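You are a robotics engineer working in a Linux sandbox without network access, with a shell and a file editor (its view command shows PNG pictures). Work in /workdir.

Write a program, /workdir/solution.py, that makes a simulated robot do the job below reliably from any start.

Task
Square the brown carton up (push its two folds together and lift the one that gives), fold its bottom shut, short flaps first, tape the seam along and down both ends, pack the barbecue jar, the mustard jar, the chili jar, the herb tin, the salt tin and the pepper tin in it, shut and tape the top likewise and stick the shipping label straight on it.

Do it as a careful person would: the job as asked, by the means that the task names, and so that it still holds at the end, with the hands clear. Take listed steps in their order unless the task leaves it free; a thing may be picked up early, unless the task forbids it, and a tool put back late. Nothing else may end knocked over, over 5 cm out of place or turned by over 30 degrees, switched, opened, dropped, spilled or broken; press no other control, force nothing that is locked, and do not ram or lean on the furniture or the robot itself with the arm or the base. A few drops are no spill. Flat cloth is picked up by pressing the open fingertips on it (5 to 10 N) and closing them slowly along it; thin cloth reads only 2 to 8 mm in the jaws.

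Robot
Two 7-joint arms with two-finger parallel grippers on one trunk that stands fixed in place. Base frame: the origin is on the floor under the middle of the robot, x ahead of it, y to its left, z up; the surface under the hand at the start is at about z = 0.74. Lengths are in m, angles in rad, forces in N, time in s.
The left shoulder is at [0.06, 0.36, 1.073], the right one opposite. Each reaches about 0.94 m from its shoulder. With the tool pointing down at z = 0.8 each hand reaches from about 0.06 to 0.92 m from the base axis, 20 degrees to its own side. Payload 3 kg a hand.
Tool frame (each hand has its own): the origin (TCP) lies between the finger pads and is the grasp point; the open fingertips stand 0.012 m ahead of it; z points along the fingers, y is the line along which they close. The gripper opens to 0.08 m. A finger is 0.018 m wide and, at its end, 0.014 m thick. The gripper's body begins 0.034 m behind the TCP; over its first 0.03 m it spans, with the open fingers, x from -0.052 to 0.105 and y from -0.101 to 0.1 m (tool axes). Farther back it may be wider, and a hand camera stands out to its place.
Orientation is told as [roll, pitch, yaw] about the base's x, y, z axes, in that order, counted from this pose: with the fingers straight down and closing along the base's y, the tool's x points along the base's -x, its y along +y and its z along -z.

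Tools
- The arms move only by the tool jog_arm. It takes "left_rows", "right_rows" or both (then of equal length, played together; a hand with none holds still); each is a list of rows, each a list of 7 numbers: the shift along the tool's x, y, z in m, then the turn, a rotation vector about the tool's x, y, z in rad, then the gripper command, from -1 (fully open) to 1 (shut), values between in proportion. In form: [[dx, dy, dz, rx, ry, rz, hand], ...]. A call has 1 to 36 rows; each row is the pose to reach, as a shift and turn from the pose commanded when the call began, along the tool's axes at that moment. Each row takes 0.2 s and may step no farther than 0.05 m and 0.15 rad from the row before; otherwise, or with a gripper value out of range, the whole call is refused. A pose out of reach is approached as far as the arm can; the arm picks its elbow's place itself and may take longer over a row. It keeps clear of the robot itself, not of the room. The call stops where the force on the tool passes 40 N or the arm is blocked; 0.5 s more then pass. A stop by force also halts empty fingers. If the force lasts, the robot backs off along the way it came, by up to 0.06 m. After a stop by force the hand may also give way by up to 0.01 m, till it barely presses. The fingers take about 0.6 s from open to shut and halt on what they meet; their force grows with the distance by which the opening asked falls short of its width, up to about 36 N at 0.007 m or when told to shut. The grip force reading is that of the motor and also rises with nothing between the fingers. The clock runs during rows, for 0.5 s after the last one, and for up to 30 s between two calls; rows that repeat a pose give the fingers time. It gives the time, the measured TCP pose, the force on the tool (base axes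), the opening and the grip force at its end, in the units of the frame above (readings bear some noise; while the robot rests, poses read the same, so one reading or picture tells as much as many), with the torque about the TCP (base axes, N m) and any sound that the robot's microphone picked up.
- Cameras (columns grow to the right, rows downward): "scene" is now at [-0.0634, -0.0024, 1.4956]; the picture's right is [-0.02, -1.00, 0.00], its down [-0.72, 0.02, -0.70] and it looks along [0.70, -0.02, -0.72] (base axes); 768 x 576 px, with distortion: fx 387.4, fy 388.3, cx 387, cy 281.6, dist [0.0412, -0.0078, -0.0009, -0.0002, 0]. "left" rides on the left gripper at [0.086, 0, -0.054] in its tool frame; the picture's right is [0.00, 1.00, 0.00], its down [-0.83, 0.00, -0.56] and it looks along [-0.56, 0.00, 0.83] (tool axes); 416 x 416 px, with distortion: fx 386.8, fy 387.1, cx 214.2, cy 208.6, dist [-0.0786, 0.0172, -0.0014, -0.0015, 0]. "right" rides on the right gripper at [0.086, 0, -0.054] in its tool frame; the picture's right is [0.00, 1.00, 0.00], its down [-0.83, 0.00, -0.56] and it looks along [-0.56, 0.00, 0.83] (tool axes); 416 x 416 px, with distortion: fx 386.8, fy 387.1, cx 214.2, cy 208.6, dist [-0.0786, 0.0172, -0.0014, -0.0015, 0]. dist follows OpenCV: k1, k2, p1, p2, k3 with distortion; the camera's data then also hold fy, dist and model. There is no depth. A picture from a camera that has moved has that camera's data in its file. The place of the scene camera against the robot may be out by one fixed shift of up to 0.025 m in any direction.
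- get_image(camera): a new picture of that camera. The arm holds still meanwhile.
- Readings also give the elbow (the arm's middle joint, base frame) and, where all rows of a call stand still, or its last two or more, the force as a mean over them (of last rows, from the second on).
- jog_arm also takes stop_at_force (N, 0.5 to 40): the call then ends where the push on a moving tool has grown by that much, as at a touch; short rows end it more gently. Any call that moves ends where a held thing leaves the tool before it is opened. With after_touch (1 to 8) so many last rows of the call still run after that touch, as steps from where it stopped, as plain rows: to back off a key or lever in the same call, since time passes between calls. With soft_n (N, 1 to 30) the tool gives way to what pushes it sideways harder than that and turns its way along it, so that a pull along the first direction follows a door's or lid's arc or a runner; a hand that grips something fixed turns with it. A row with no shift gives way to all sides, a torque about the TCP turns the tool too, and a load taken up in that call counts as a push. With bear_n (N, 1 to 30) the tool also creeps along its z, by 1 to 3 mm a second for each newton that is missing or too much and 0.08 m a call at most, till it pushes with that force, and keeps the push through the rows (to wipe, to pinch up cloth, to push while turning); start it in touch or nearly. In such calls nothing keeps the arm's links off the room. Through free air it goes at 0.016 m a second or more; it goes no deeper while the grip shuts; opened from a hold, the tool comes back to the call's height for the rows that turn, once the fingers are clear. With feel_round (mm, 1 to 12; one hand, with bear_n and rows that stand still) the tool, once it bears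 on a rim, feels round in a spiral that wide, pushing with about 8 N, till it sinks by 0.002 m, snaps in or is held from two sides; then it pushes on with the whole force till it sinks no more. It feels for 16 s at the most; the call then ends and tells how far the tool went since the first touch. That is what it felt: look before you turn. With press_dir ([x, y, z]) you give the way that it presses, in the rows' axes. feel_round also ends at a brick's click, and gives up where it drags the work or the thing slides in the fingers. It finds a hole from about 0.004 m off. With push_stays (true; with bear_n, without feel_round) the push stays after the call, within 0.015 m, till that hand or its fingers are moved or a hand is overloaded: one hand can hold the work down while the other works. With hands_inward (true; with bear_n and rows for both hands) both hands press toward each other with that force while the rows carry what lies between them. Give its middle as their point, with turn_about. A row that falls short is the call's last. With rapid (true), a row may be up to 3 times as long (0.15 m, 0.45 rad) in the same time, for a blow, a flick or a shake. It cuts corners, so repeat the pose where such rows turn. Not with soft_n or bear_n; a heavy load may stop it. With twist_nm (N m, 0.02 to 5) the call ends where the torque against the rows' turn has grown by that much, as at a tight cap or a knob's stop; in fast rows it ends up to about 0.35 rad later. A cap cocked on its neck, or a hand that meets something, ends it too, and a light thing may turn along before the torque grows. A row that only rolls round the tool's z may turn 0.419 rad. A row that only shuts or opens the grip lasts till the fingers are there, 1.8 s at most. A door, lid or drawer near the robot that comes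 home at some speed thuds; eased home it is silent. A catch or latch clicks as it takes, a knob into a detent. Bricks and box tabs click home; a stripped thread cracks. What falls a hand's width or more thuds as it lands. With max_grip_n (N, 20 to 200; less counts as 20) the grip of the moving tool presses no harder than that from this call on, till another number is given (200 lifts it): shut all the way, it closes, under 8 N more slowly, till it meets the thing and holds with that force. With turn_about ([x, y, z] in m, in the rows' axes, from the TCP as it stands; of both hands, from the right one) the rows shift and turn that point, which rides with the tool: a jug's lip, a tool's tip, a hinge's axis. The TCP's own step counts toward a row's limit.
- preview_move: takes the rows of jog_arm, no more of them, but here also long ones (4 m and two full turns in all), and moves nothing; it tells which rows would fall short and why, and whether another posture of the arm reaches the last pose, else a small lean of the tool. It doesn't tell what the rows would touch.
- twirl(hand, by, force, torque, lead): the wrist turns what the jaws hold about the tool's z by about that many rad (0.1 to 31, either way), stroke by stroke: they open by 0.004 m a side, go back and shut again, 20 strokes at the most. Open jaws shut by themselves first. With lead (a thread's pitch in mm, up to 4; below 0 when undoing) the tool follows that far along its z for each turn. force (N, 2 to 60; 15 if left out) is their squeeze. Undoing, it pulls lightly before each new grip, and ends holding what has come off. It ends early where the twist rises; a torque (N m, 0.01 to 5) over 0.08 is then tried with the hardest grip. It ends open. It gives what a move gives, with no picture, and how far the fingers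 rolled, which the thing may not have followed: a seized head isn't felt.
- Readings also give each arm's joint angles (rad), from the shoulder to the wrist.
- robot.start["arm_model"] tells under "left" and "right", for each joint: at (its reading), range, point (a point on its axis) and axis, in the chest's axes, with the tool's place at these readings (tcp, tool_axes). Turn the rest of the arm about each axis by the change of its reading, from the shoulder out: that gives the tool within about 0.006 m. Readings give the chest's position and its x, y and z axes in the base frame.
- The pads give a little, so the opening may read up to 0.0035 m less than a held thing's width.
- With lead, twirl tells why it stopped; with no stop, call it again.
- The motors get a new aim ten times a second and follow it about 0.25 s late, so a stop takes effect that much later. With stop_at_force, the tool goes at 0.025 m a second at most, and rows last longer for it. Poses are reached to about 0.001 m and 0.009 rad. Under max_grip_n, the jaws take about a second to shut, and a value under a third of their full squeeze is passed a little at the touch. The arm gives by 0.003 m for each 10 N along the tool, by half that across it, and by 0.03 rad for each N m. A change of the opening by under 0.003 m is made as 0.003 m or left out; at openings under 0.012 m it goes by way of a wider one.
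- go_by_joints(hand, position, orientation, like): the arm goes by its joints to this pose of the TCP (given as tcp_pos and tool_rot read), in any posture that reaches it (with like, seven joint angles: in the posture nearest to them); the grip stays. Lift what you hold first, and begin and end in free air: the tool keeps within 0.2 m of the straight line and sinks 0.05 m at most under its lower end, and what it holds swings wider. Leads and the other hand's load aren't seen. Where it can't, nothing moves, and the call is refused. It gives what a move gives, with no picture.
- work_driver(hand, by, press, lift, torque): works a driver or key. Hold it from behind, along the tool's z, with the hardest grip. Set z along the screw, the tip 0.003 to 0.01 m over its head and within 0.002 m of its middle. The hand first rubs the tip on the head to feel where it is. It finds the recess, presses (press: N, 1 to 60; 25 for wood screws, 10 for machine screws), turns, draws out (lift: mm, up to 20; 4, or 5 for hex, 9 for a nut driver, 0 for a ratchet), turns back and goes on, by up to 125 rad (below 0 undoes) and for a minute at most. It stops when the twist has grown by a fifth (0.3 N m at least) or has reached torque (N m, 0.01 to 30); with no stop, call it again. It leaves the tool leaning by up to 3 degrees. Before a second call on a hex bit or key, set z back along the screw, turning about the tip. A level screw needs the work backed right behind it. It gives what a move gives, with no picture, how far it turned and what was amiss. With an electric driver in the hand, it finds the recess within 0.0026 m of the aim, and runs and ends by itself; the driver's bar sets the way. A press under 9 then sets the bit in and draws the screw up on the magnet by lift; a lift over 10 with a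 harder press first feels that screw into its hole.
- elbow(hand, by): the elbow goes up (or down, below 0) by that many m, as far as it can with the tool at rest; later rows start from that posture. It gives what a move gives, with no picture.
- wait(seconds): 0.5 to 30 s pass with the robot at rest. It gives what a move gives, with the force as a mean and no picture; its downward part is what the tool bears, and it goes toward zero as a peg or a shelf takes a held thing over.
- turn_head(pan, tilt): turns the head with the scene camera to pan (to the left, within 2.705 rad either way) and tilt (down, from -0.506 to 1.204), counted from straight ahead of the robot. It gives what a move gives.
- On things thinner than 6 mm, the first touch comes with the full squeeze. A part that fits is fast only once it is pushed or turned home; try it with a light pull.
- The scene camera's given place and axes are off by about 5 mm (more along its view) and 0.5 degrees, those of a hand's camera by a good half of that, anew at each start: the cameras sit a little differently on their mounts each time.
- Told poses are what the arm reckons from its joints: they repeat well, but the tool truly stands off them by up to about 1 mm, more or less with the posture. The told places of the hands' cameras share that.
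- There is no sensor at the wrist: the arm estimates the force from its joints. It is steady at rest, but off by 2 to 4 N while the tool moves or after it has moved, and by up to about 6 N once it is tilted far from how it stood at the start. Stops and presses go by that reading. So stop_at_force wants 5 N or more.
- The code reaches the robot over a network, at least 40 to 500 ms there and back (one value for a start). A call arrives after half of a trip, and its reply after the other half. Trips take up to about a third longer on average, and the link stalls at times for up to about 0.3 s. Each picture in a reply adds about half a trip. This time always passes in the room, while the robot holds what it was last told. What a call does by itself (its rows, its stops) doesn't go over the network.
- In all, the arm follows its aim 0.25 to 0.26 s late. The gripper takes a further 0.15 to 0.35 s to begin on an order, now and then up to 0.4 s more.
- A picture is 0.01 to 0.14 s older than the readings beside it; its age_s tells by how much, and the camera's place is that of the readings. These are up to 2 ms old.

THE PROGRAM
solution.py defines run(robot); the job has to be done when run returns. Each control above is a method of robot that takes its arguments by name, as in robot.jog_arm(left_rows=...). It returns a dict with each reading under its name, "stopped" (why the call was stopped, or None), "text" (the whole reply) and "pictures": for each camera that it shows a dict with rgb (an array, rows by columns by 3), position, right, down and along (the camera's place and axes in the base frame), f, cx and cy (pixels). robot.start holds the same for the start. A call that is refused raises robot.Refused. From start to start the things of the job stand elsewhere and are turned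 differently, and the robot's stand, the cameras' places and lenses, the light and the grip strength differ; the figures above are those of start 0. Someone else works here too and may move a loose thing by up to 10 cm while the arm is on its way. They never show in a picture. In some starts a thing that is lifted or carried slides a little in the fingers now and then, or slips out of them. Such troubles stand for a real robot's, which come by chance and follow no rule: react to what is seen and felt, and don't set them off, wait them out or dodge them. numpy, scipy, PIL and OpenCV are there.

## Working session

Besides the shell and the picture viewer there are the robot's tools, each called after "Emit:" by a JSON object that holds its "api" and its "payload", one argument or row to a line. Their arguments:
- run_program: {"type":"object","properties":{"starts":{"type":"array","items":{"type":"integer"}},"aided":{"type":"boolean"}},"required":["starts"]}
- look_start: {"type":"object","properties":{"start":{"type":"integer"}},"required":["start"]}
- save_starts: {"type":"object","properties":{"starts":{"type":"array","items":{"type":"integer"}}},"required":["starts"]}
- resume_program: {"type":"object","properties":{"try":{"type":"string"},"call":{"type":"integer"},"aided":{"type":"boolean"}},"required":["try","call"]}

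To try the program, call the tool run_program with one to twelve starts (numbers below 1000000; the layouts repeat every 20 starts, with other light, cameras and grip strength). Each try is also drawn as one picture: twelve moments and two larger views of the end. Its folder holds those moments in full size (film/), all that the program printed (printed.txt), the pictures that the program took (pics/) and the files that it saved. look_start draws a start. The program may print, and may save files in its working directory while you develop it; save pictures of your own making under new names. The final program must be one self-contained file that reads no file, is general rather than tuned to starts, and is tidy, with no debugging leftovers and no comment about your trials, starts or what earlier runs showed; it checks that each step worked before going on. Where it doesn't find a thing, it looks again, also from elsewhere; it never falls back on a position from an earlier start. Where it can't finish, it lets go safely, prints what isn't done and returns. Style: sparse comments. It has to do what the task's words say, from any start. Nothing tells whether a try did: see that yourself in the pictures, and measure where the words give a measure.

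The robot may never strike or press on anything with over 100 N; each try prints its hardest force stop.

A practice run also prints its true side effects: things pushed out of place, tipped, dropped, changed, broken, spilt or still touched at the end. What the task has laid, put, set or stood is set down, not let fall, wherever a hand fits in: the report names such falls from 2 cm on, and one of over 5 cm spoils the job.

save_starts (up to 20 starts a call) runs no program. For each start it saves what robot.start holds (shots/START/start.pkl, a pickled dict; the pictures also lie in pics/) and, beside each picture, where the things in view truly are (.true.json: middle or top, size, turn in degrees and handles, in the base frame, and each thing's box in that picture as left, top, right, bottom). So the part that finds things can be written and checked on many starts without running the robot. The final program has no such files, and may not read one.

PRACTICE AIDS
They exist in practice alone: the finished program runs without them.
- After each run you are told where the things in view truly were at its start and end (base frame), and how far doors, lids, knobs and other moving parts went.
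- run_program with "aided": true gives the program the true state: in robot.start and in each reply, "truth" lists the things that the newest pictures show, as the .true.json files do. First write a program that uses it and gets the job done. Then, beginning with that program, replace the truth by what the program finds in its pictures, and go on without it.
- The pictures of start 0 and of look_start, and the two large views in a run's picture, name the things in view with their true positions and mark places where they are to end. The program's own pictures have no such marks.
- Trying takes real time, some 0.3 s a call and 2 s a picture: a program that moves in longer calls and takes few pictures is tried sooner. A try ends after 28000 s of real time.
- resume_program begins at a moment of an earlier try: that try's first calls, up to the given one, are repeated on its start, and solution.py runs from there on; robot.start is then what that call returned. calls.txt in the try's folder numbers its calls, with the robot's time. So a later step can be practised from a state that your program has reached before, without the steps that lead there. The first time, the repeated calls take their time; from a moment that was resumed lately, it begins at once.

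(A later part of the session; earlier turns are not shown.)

View /workdir/v/e106a.png

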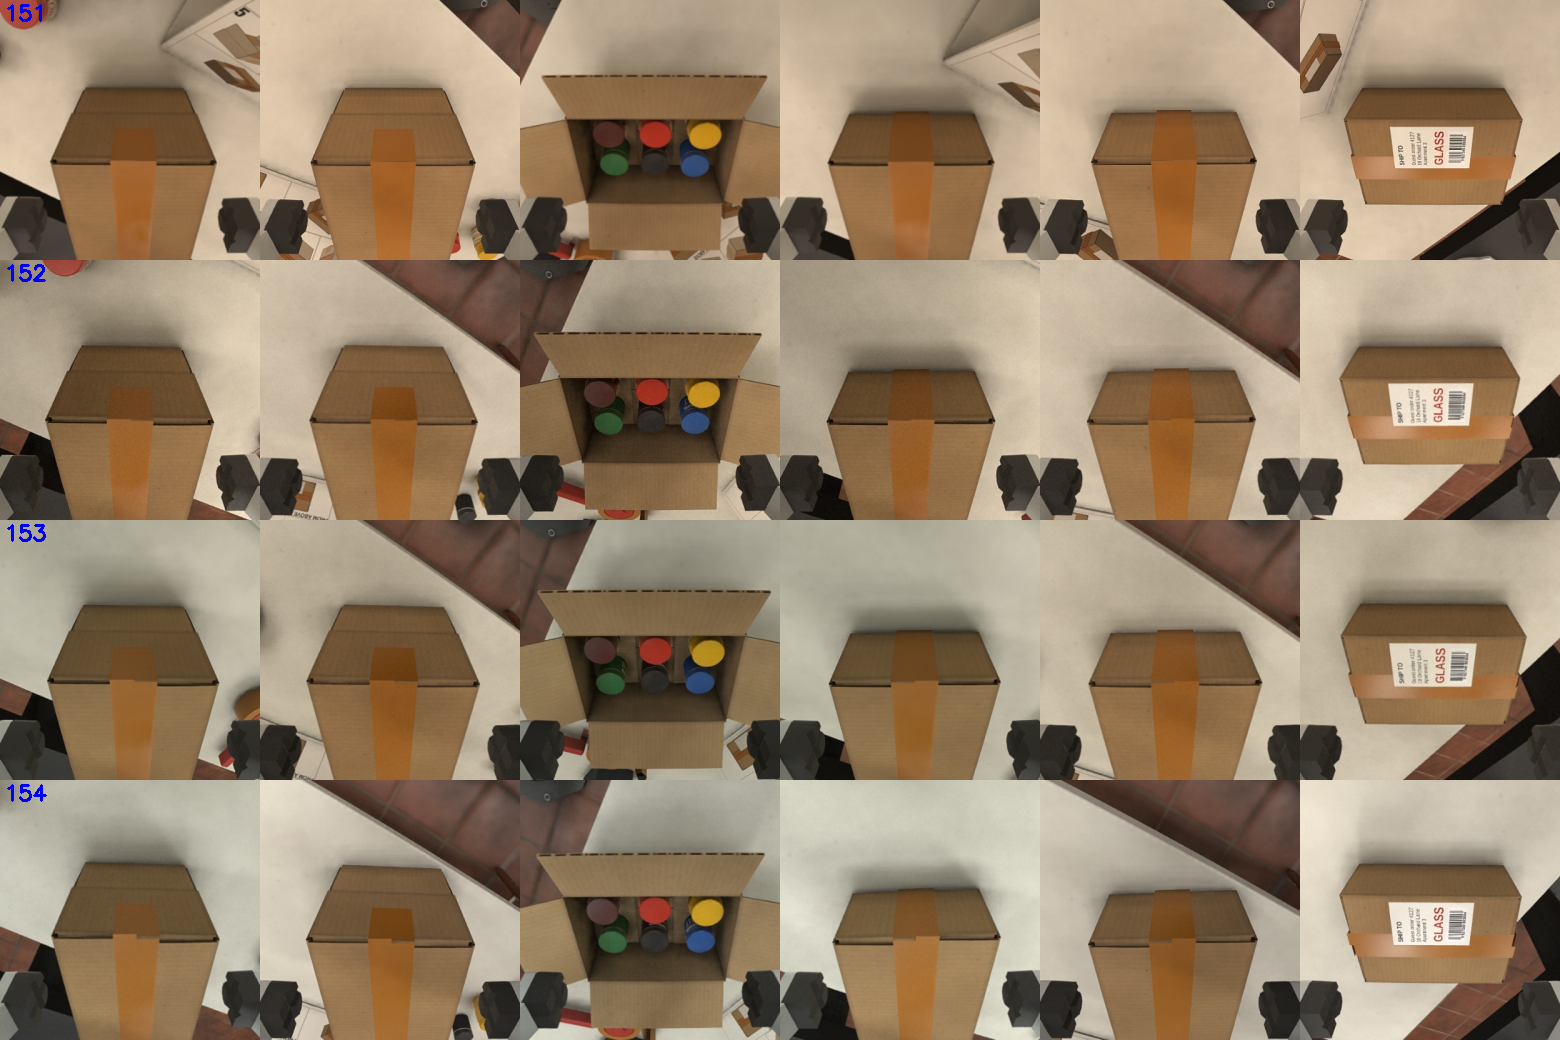

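View /workdir/v/e106b.png

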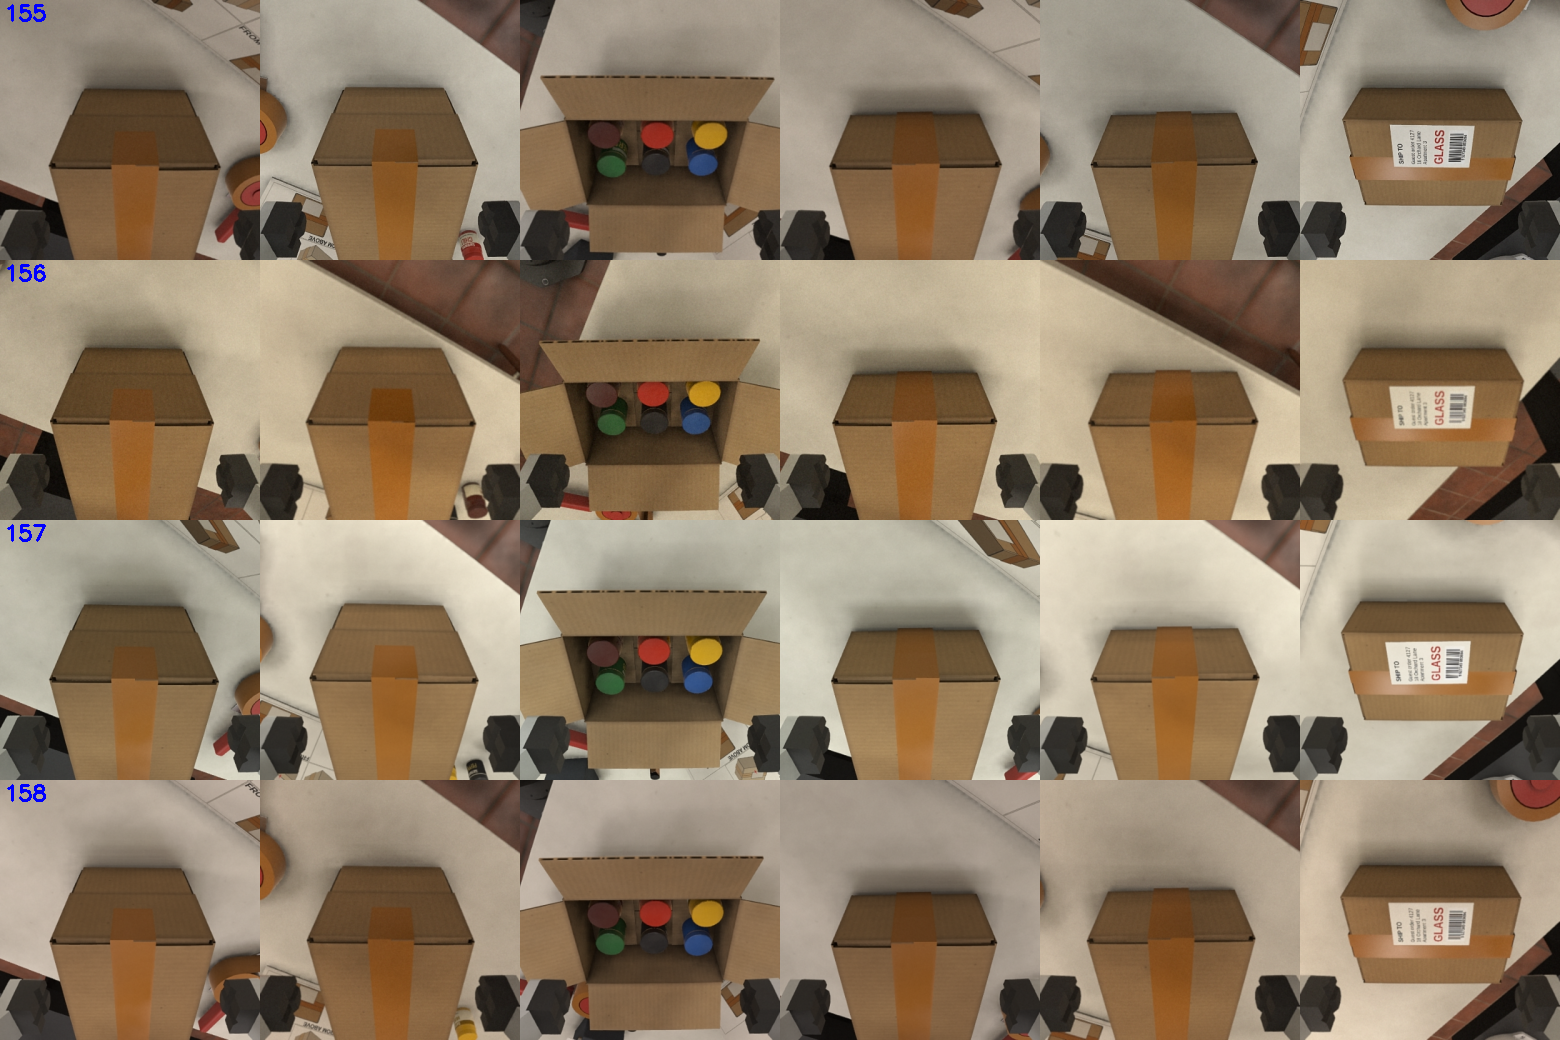

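View /workdir/v/e106c.png

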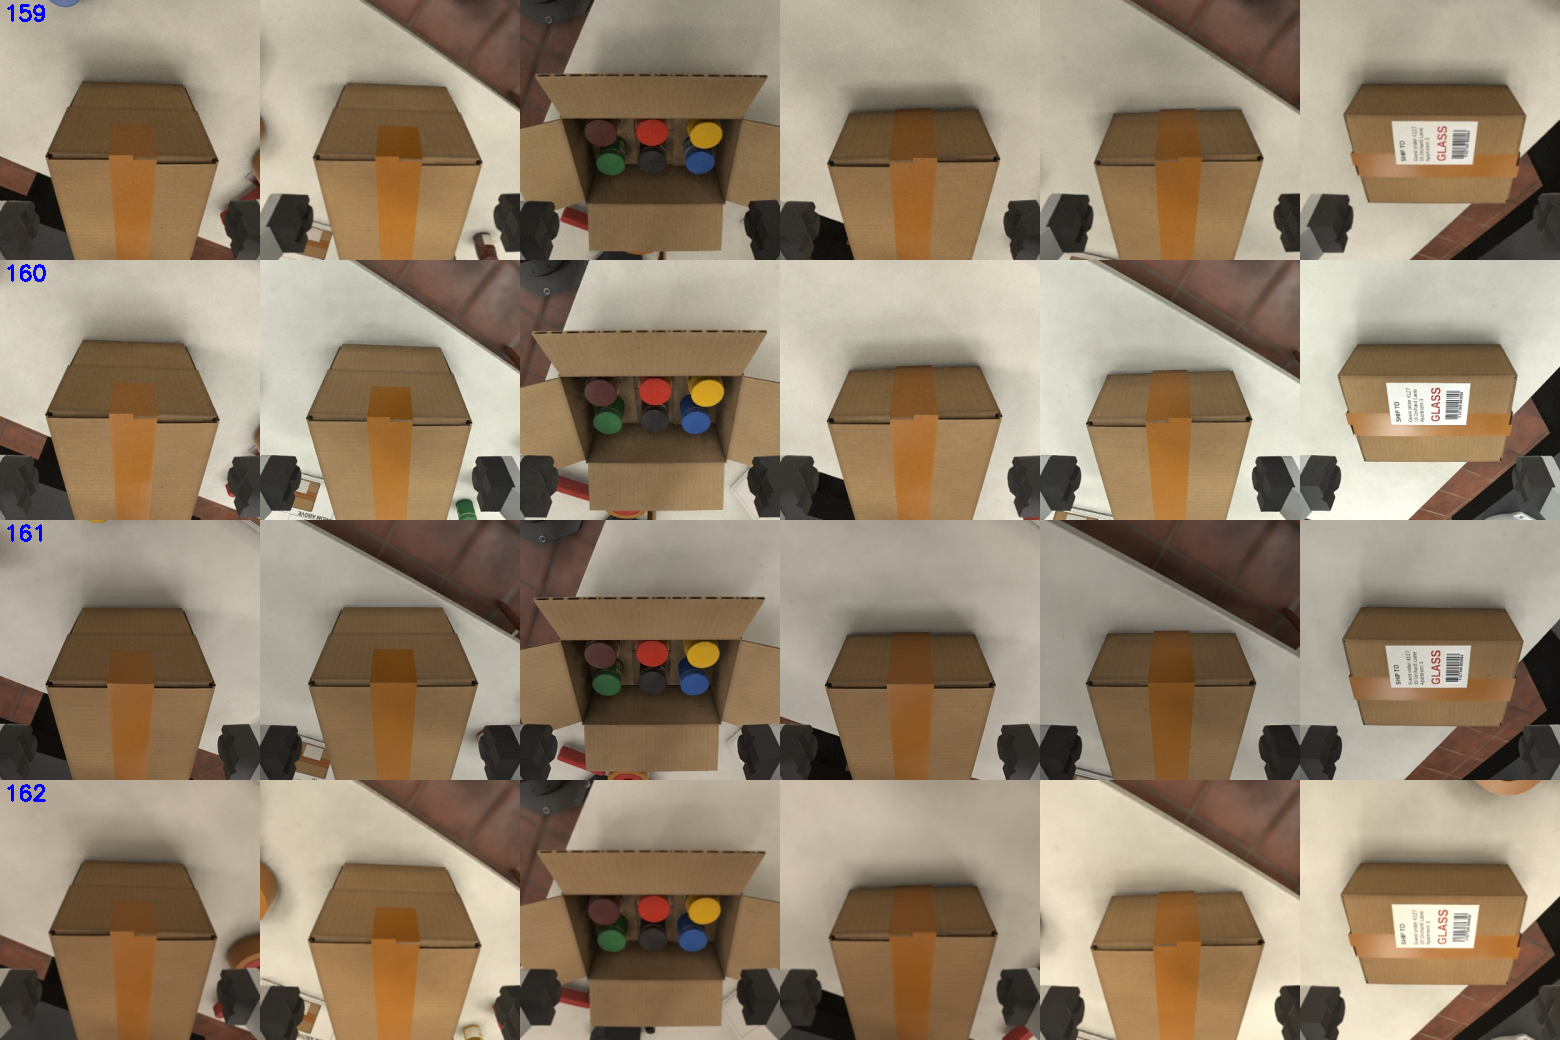

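```bash
cd /workdir && for s in 151 152 153 154 155 156 157 158 159 160 161 162; do echo "== $s: $(cat runs/106_start$s/printed.txt | tr '\n' '|' | cut -c1-400)"; done; cmp solution.py runs/106_start151/solution.py && echo same; ls runs/106_start152/pics | grep png | sed 's/.png//' | tr '\n' ' '; echo; ls runs/106_start155/pics | grep png | sed 's/.png//' | tr '\n' ' '; sed -n 318,470p src/40_job.py
```

```text
== 151: 
== 152: pack the mustard jar: the thing in the hand slipped out|pack the mustard jar: a move fell short (stopped in row 2 (left hand): the force on the tool changed by as much as was asked; the commanded pose now lies on the row's line, as far along as the tool got)|
== 153: clear the work place: the barbecue jar has moved|
== 154: clear the work place: the barbecue jar has moved|
== 155: pack the barbecue jar: a move fell short (stopped in row 5 (left hand): the held thing left the tool; the commanded pose is now the measured one)|let go: the thing in the hand slipped out|pack the pepper tin: the pepper tin has moved|pack the pepper tin: the pepper tin has moved|
== 156: 
== 157: 
== 158: 
== 159: pack the herb tin: the herb tin has moved|
== 160: pack the chili jar: the chili jar has moved|
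== 161: 
== 162: clear the work place: the herb tin has moved|
same
000_left 000_right 000_scene 009_scene 016_left 018_right 027_scene 032_left 037_left 050_left 055_left 068_left 073_left 089_left 090_right 103_left 104_right 132_left 133_right 136_left 137_right 153_left 154_right 157_left 158_right 170_left 171_right 176_left 177_right 187_left 188_right 202_left 203_right 221_left 222_right 226_left 227_right 241_right 247_right 250_right 301_left 302_right 307_left 308_right 312_right 316_left 317_right 333_left 334_right 338_left 339_right 349_left 350_right 360_left 361_right 369_left 373_left 378_right 388_left 395_left 399_left 404_right 418_right 423_left 427_left 430_left 432_left 435_left 437_left 440_left 458_right 463_left 467_left 485_left 504_left 507_left 511_left 516_right 526_left 533_left 536_left 540_left 550_left 555_left 560_right 568_left 575_left 579_left 584_right 593_left 600_left 604_left 609_right 617_left 625_left 629_left 634_right 643_left 647_left 648_right 661_left 662_right 679_left 680_right 684_left 685_right 698_right 703_right 706_right 755_left 756_right 762_left 763_right 767_right 770_left 771_right 772_left 773_right 778_right 784_right 790_left 826_left 827_right 828_left 829_right 
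000_left 000_right 000_scene 010_scene 018_left 020_right 028_scene 032_left 036_left 049_left 054_left 069_left 074_left 087_left 091_left 104_left 109_left 126_left 127_right 141_left 142_right 168_left 169_right 172_left 173_right 188_left 189_right 192_left 193_right 205_left 206_right 210_left 211_right 222_left 223_right 237_left 238_right 255_left 256_right 260_left 261_right 277_right 282_right 285_right 334_left 335_right 340_left 341_right 345_right 350_left 351_right 368_left 369_right 373_left 374_right 383_left 384_right 395_left 396_right 402_left 406_left 412_right 425_right 428_left 432_left 435_left 452_left 455_left 459_left 465_right 473_left 480_left 484_left 490_right 499_left 504_left 508_left 513_right 522_left 530_left 535_left 540_right 548_left 557_left 561_left 566_right 576_left 583_left 588_left 600_right 605_left 610_left 613_left 617_left 629_right 633_left 637_left 640_left 644_left 649_right 658_left 663_left 664_right 676_left 677_right 693_left 694_right 698_left 699_right 715_right 719_right 722_right 771_left 772_right 778_left 779_right 783_right 787_left 788_right 789_left 790_right 794_right 800_right 807_left 842_left 843_right 844_left 845_right         way = start[:2] + np.linspace(0, 1, 30)[:, None] * (spot - start[:2])
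        crowded = np.linalg.norm(way[:, None] - self.others(name), axis=2).min(initial=1.0) < 0.1
        lift = Z * (0.09 if crowded else 0.025)
        end = np.r_[spot, start[2]]
        self.bot.go([start + lift] * 2 + [(end + lift, R)] * 2, step=0.03)
        self.items[name] = spot
        self.set_down(end, R)

    def shortfall(self, name, p, R):
        """How much room and reach the left hand lacks for coming to a pose along its fingers, if need be under a flap."""
        arm, points = self.bot.arm["left"], p + np.vstack([HAND_POINTS, WRIST_POINTS]) @ R.T
        height = points[:, 2] - TABLE
        flare = CARD + np.clip((height - 0.085) * 1.73, 0, 0.076)
        room = min(self.room(points, (HALF_L + flare, HALF_W + flare), name), self.room(points - R[:, 2] * 0.12, name=name), height.min())
        lack, q = max(0.008 - room, 0), arm.posture(p, R)
        for point in (p, self.above(p, R)):
            q, error = arm.solve(point, R, q)
            lack += 3 * error + max(0.15 - min(arm.margin(q), q[5]), 0) / 5
        return lack

    def above(self, p, R):
        return np.r_[p[:2] - R[:2, 2] * 0.12, self.HOVER - 0.02]

    def fallen_grips(self, name, item):
        """Each with whether it can stand the item up, which takes a hand that leans toward the lid."""
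        askew = (-22, 0, 22)
        across = [yaw + by for yaw in (90, 270) for by in askew]
        by_ends = [yaw + by for yaw in (0, 180) for by in (askew if "tin" in name else [0])]
        for yaw, lean in product(across + by_ends if item.roll else range(0, 360, 30), (0, 28, -20, -50 if item.roll else -65)):
            R = down(item.heading + yaw) @ turn(Y, -lean)
            to_lid = np.clip(-R[:, 2] @ item.side / 0.4, -1, 1) * (yaw % 90 == 0)
            p = item.at(0, to_lid * (ITEMS[name] / 2 - 0.016), ITEM_R) if item.roll else self.grasp_point(name, item.xy)
            yield p, R, bool(item.roll and to_lid == 1)

    def fetch_item(self, name, item):
        """To a free spot, where it is stood up or else laid so that this can be done next."""
        bot, spot, half = self.bot, self.free_spot(name, 0.2), ITEMS[name] / 2
        grips = sorted(self.fallen_grips(name, item), key=lambda g: self.shortfall(name, *g[:2]) + 0.002 * (g[1][2, 2] - 2 * g[2]))
        p, R, rights = grips[self.misses]
        self.misses += 1
        if self.shortfall(name, p, R) > 0.05:
            raise Trouble("the %s lies out of reach" % name)
        lies = item.roll and not rights

        def end(yaw):
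            T = turn(Z, yaw) @ turn(item.d, 82 * rights)
            return np.r_[spot, TABLE + (ITEM_R if lies else half)] + T @ (p - item.at(z=ITEM_R if item.roll else half)), T @ R

        def cost(yaw):
            later = [g for g in self.fallen_grips(name, Place(*spot, item.heading + yaw, roll=90)) if g[2] and lies]
            return self.shortfall(name, *end(yaw)) + min((self.shortfall(name, *g[:2]) for g in later), default=0) + abs(yaw) / 1e5

        p_end, R_end = end(min(range(-180, 180, 30), key=cost))
        way = [self.above(p, R), p - R[:, 2] * 0.12]
        bot.travel((way[0], R, OPEN))
        bot.go(way + [p - R[:, 2] * 0.04])
        self.take(name, p, 0.077)
        bot.go(way[::-1], step=0.02)
        bot.travel((self.above(p_end, R_end), R_end))
        self.items[name], self.misses = spot, 0
        bot.go(p_end + Z * 0.1)
        self.set_down(p_end, R_end)

    def restore_item(self):
        """After a trouble with an item, which may have fallen over or come to stand where it is hard to take."""
        name = self.in_doubt
        for _ in range(4):
            item = name and self.find_fallen_item(name)
            if not item or (not item.roll and self.grasp(name, item.xy, self.LEANS)[0] < 0.004):
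                return
            self.fetch_item(name, item)
        raise Trouble("the %s doesn't stand up" % name)

    def awkward(self, name):
        return self.grasp(name, self.items[name], [packing_lean(name)])[0] > 0.004

    def clear_site(self):
        self.restore_item()
        for name in sorted(self.items, key=lambda n: -self.items[n][1]):
            if self.in_the_way(self.items[name]) or self.awkward(name):
                self.set_aside(name)
        self.in_doubt = None

    def in_carton(self, name):
        inside = self.box.world(lattice(about(0, 0.099, 0.003), about(0, 0.063, 0.003), [0]))[:, :2]
        return self.eyes.item(self.eyes.look("left"), name, inside, 0.006)

    def retake(self, name):
        """Tells whether an item has slipped into the carton, and takes it again where a finger fits in beside it."""
        bot = self.bot
        self.park(["left"])
        self.find_box(hand="right")
        box = self.box
        bot.travel((box.at(0, 0.03, 0.16), axes(-Z, box.side), 0.076))
        item = self.in_carton(name)
        if item and abs(box.local(item.xy)[0]) < 0.08:
            s, l = box.local(item.xy)
            p, R = packing(box, name, s, l)
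            p[:2] = box.at(s * 0.925, l)[:2]
            bot.go([(p + Z * 0.14, R, 0.061), p + Z * 0.04])
            self.take(name, p, 0.056)
        return bool(item)

    def pack(self, name):
        bot, leans = self.bot, [packing_lean(name)]
        self.stand_beside(self.box)
        if not (self.in_doubt and self.retake(name)):
            self.restore_item()
            self.find_item(name, leans)
            if self.awkward(name):
                self.set_aside(name)
                self.find_item(name, leans)
            self.pick(name, leans)
            self.find_box(hand="right")
        if self.held:
            p, R = packing(self.box, name, *slot(name))
            high = TABLE + 0.17 + ITEMS[name]
            bot.rise(high, ["left"])
            bot.travel((np.r_[p[:2], high], R))
            self.set_down(p, R)
        if not self.in_carton(name):
            raise Trouble("it doesn't stand in the carton")
        self.packed.append(name)
        self.in_doubt = None

    # The carton

    def drag(self):
        bot, path = self.bot, self.drag_path()
        if path[0].gap(path[-1]) < 0.01 and abs(path[0].heading) < 4:
            return
        left, right = ([(flat.at(0, s * 0.11, z + 0.009), axes(-Z, s * flat.side), 0.03) for flat in path]
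                       for s, z in ((1, 0.0107), (-1, 0.0137)))
        bot.travel(raised(left[0], 0.16), raised(right[0], 0.16))
        bot.go(raised(left[0], 0.012), raised(right[0], 0.012))
        bot.go([left[0]] * 2 + left, [right[0]] * 2 + right, step=0.006)
        self.flat = path[-1]
        self.find_flat()
        if self.flat.gap(path[-1]) > 0.025 or abs(self.flat.heading) > 8:
            raise Trouble("the carton didn't come along")

    def square(self):
        bot, self.box = self.bot, None
        self.find_flat()
        self.drag()
        flat = self.flat

        def sweep(degrees, press):
            bot.play({"right": [squaring(flat, deg, press)[1] for deg in degrees]})

        left, right = squaring(flat, 2, firm=0.7)
        outside = moved(left, flat.side * 0.022), moved(right, -flat.side * 0.022)
        bot.travel(*(raised(pose, 0.16) for pose in outside))
```

```bash
cd /workdir && python3 - <<'E'
import numpy as np,cv2
from PIL import Image
def g(r,names):
    ims=[]
    for n in names:
        i=cv2.resize(np.array(Image.open(f'runs/{r}/pics/{n}.png').convert('RGB')),(260,260),interpolation=cv2.INTER_AREA)
        cv2.putText(i,r[-3:]+' '+n,(4,18),0,0.55,(0,0,255),2); ims.append(i)
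    return ims
ims=g('106_start152','395_left 399_left 404_right 418_right 423_left 427_left 430_left 432_left 435_left 437_left 440_left 458_right 463_left 467_left 485_left 504_left 507_left 511_left'.split())
ims+=g('106_start155','402_left 406_left 412_right 425_right 428_left 432_left 435_left 452_left 455_left 459_left 465_right 473_left'.split())
Image.fromarray(np.vstack([np.hstack(ims[k:k+6]) for k in range(0,30,6)])).save('v/slips106.png')
E
```

```text
(no output)
```

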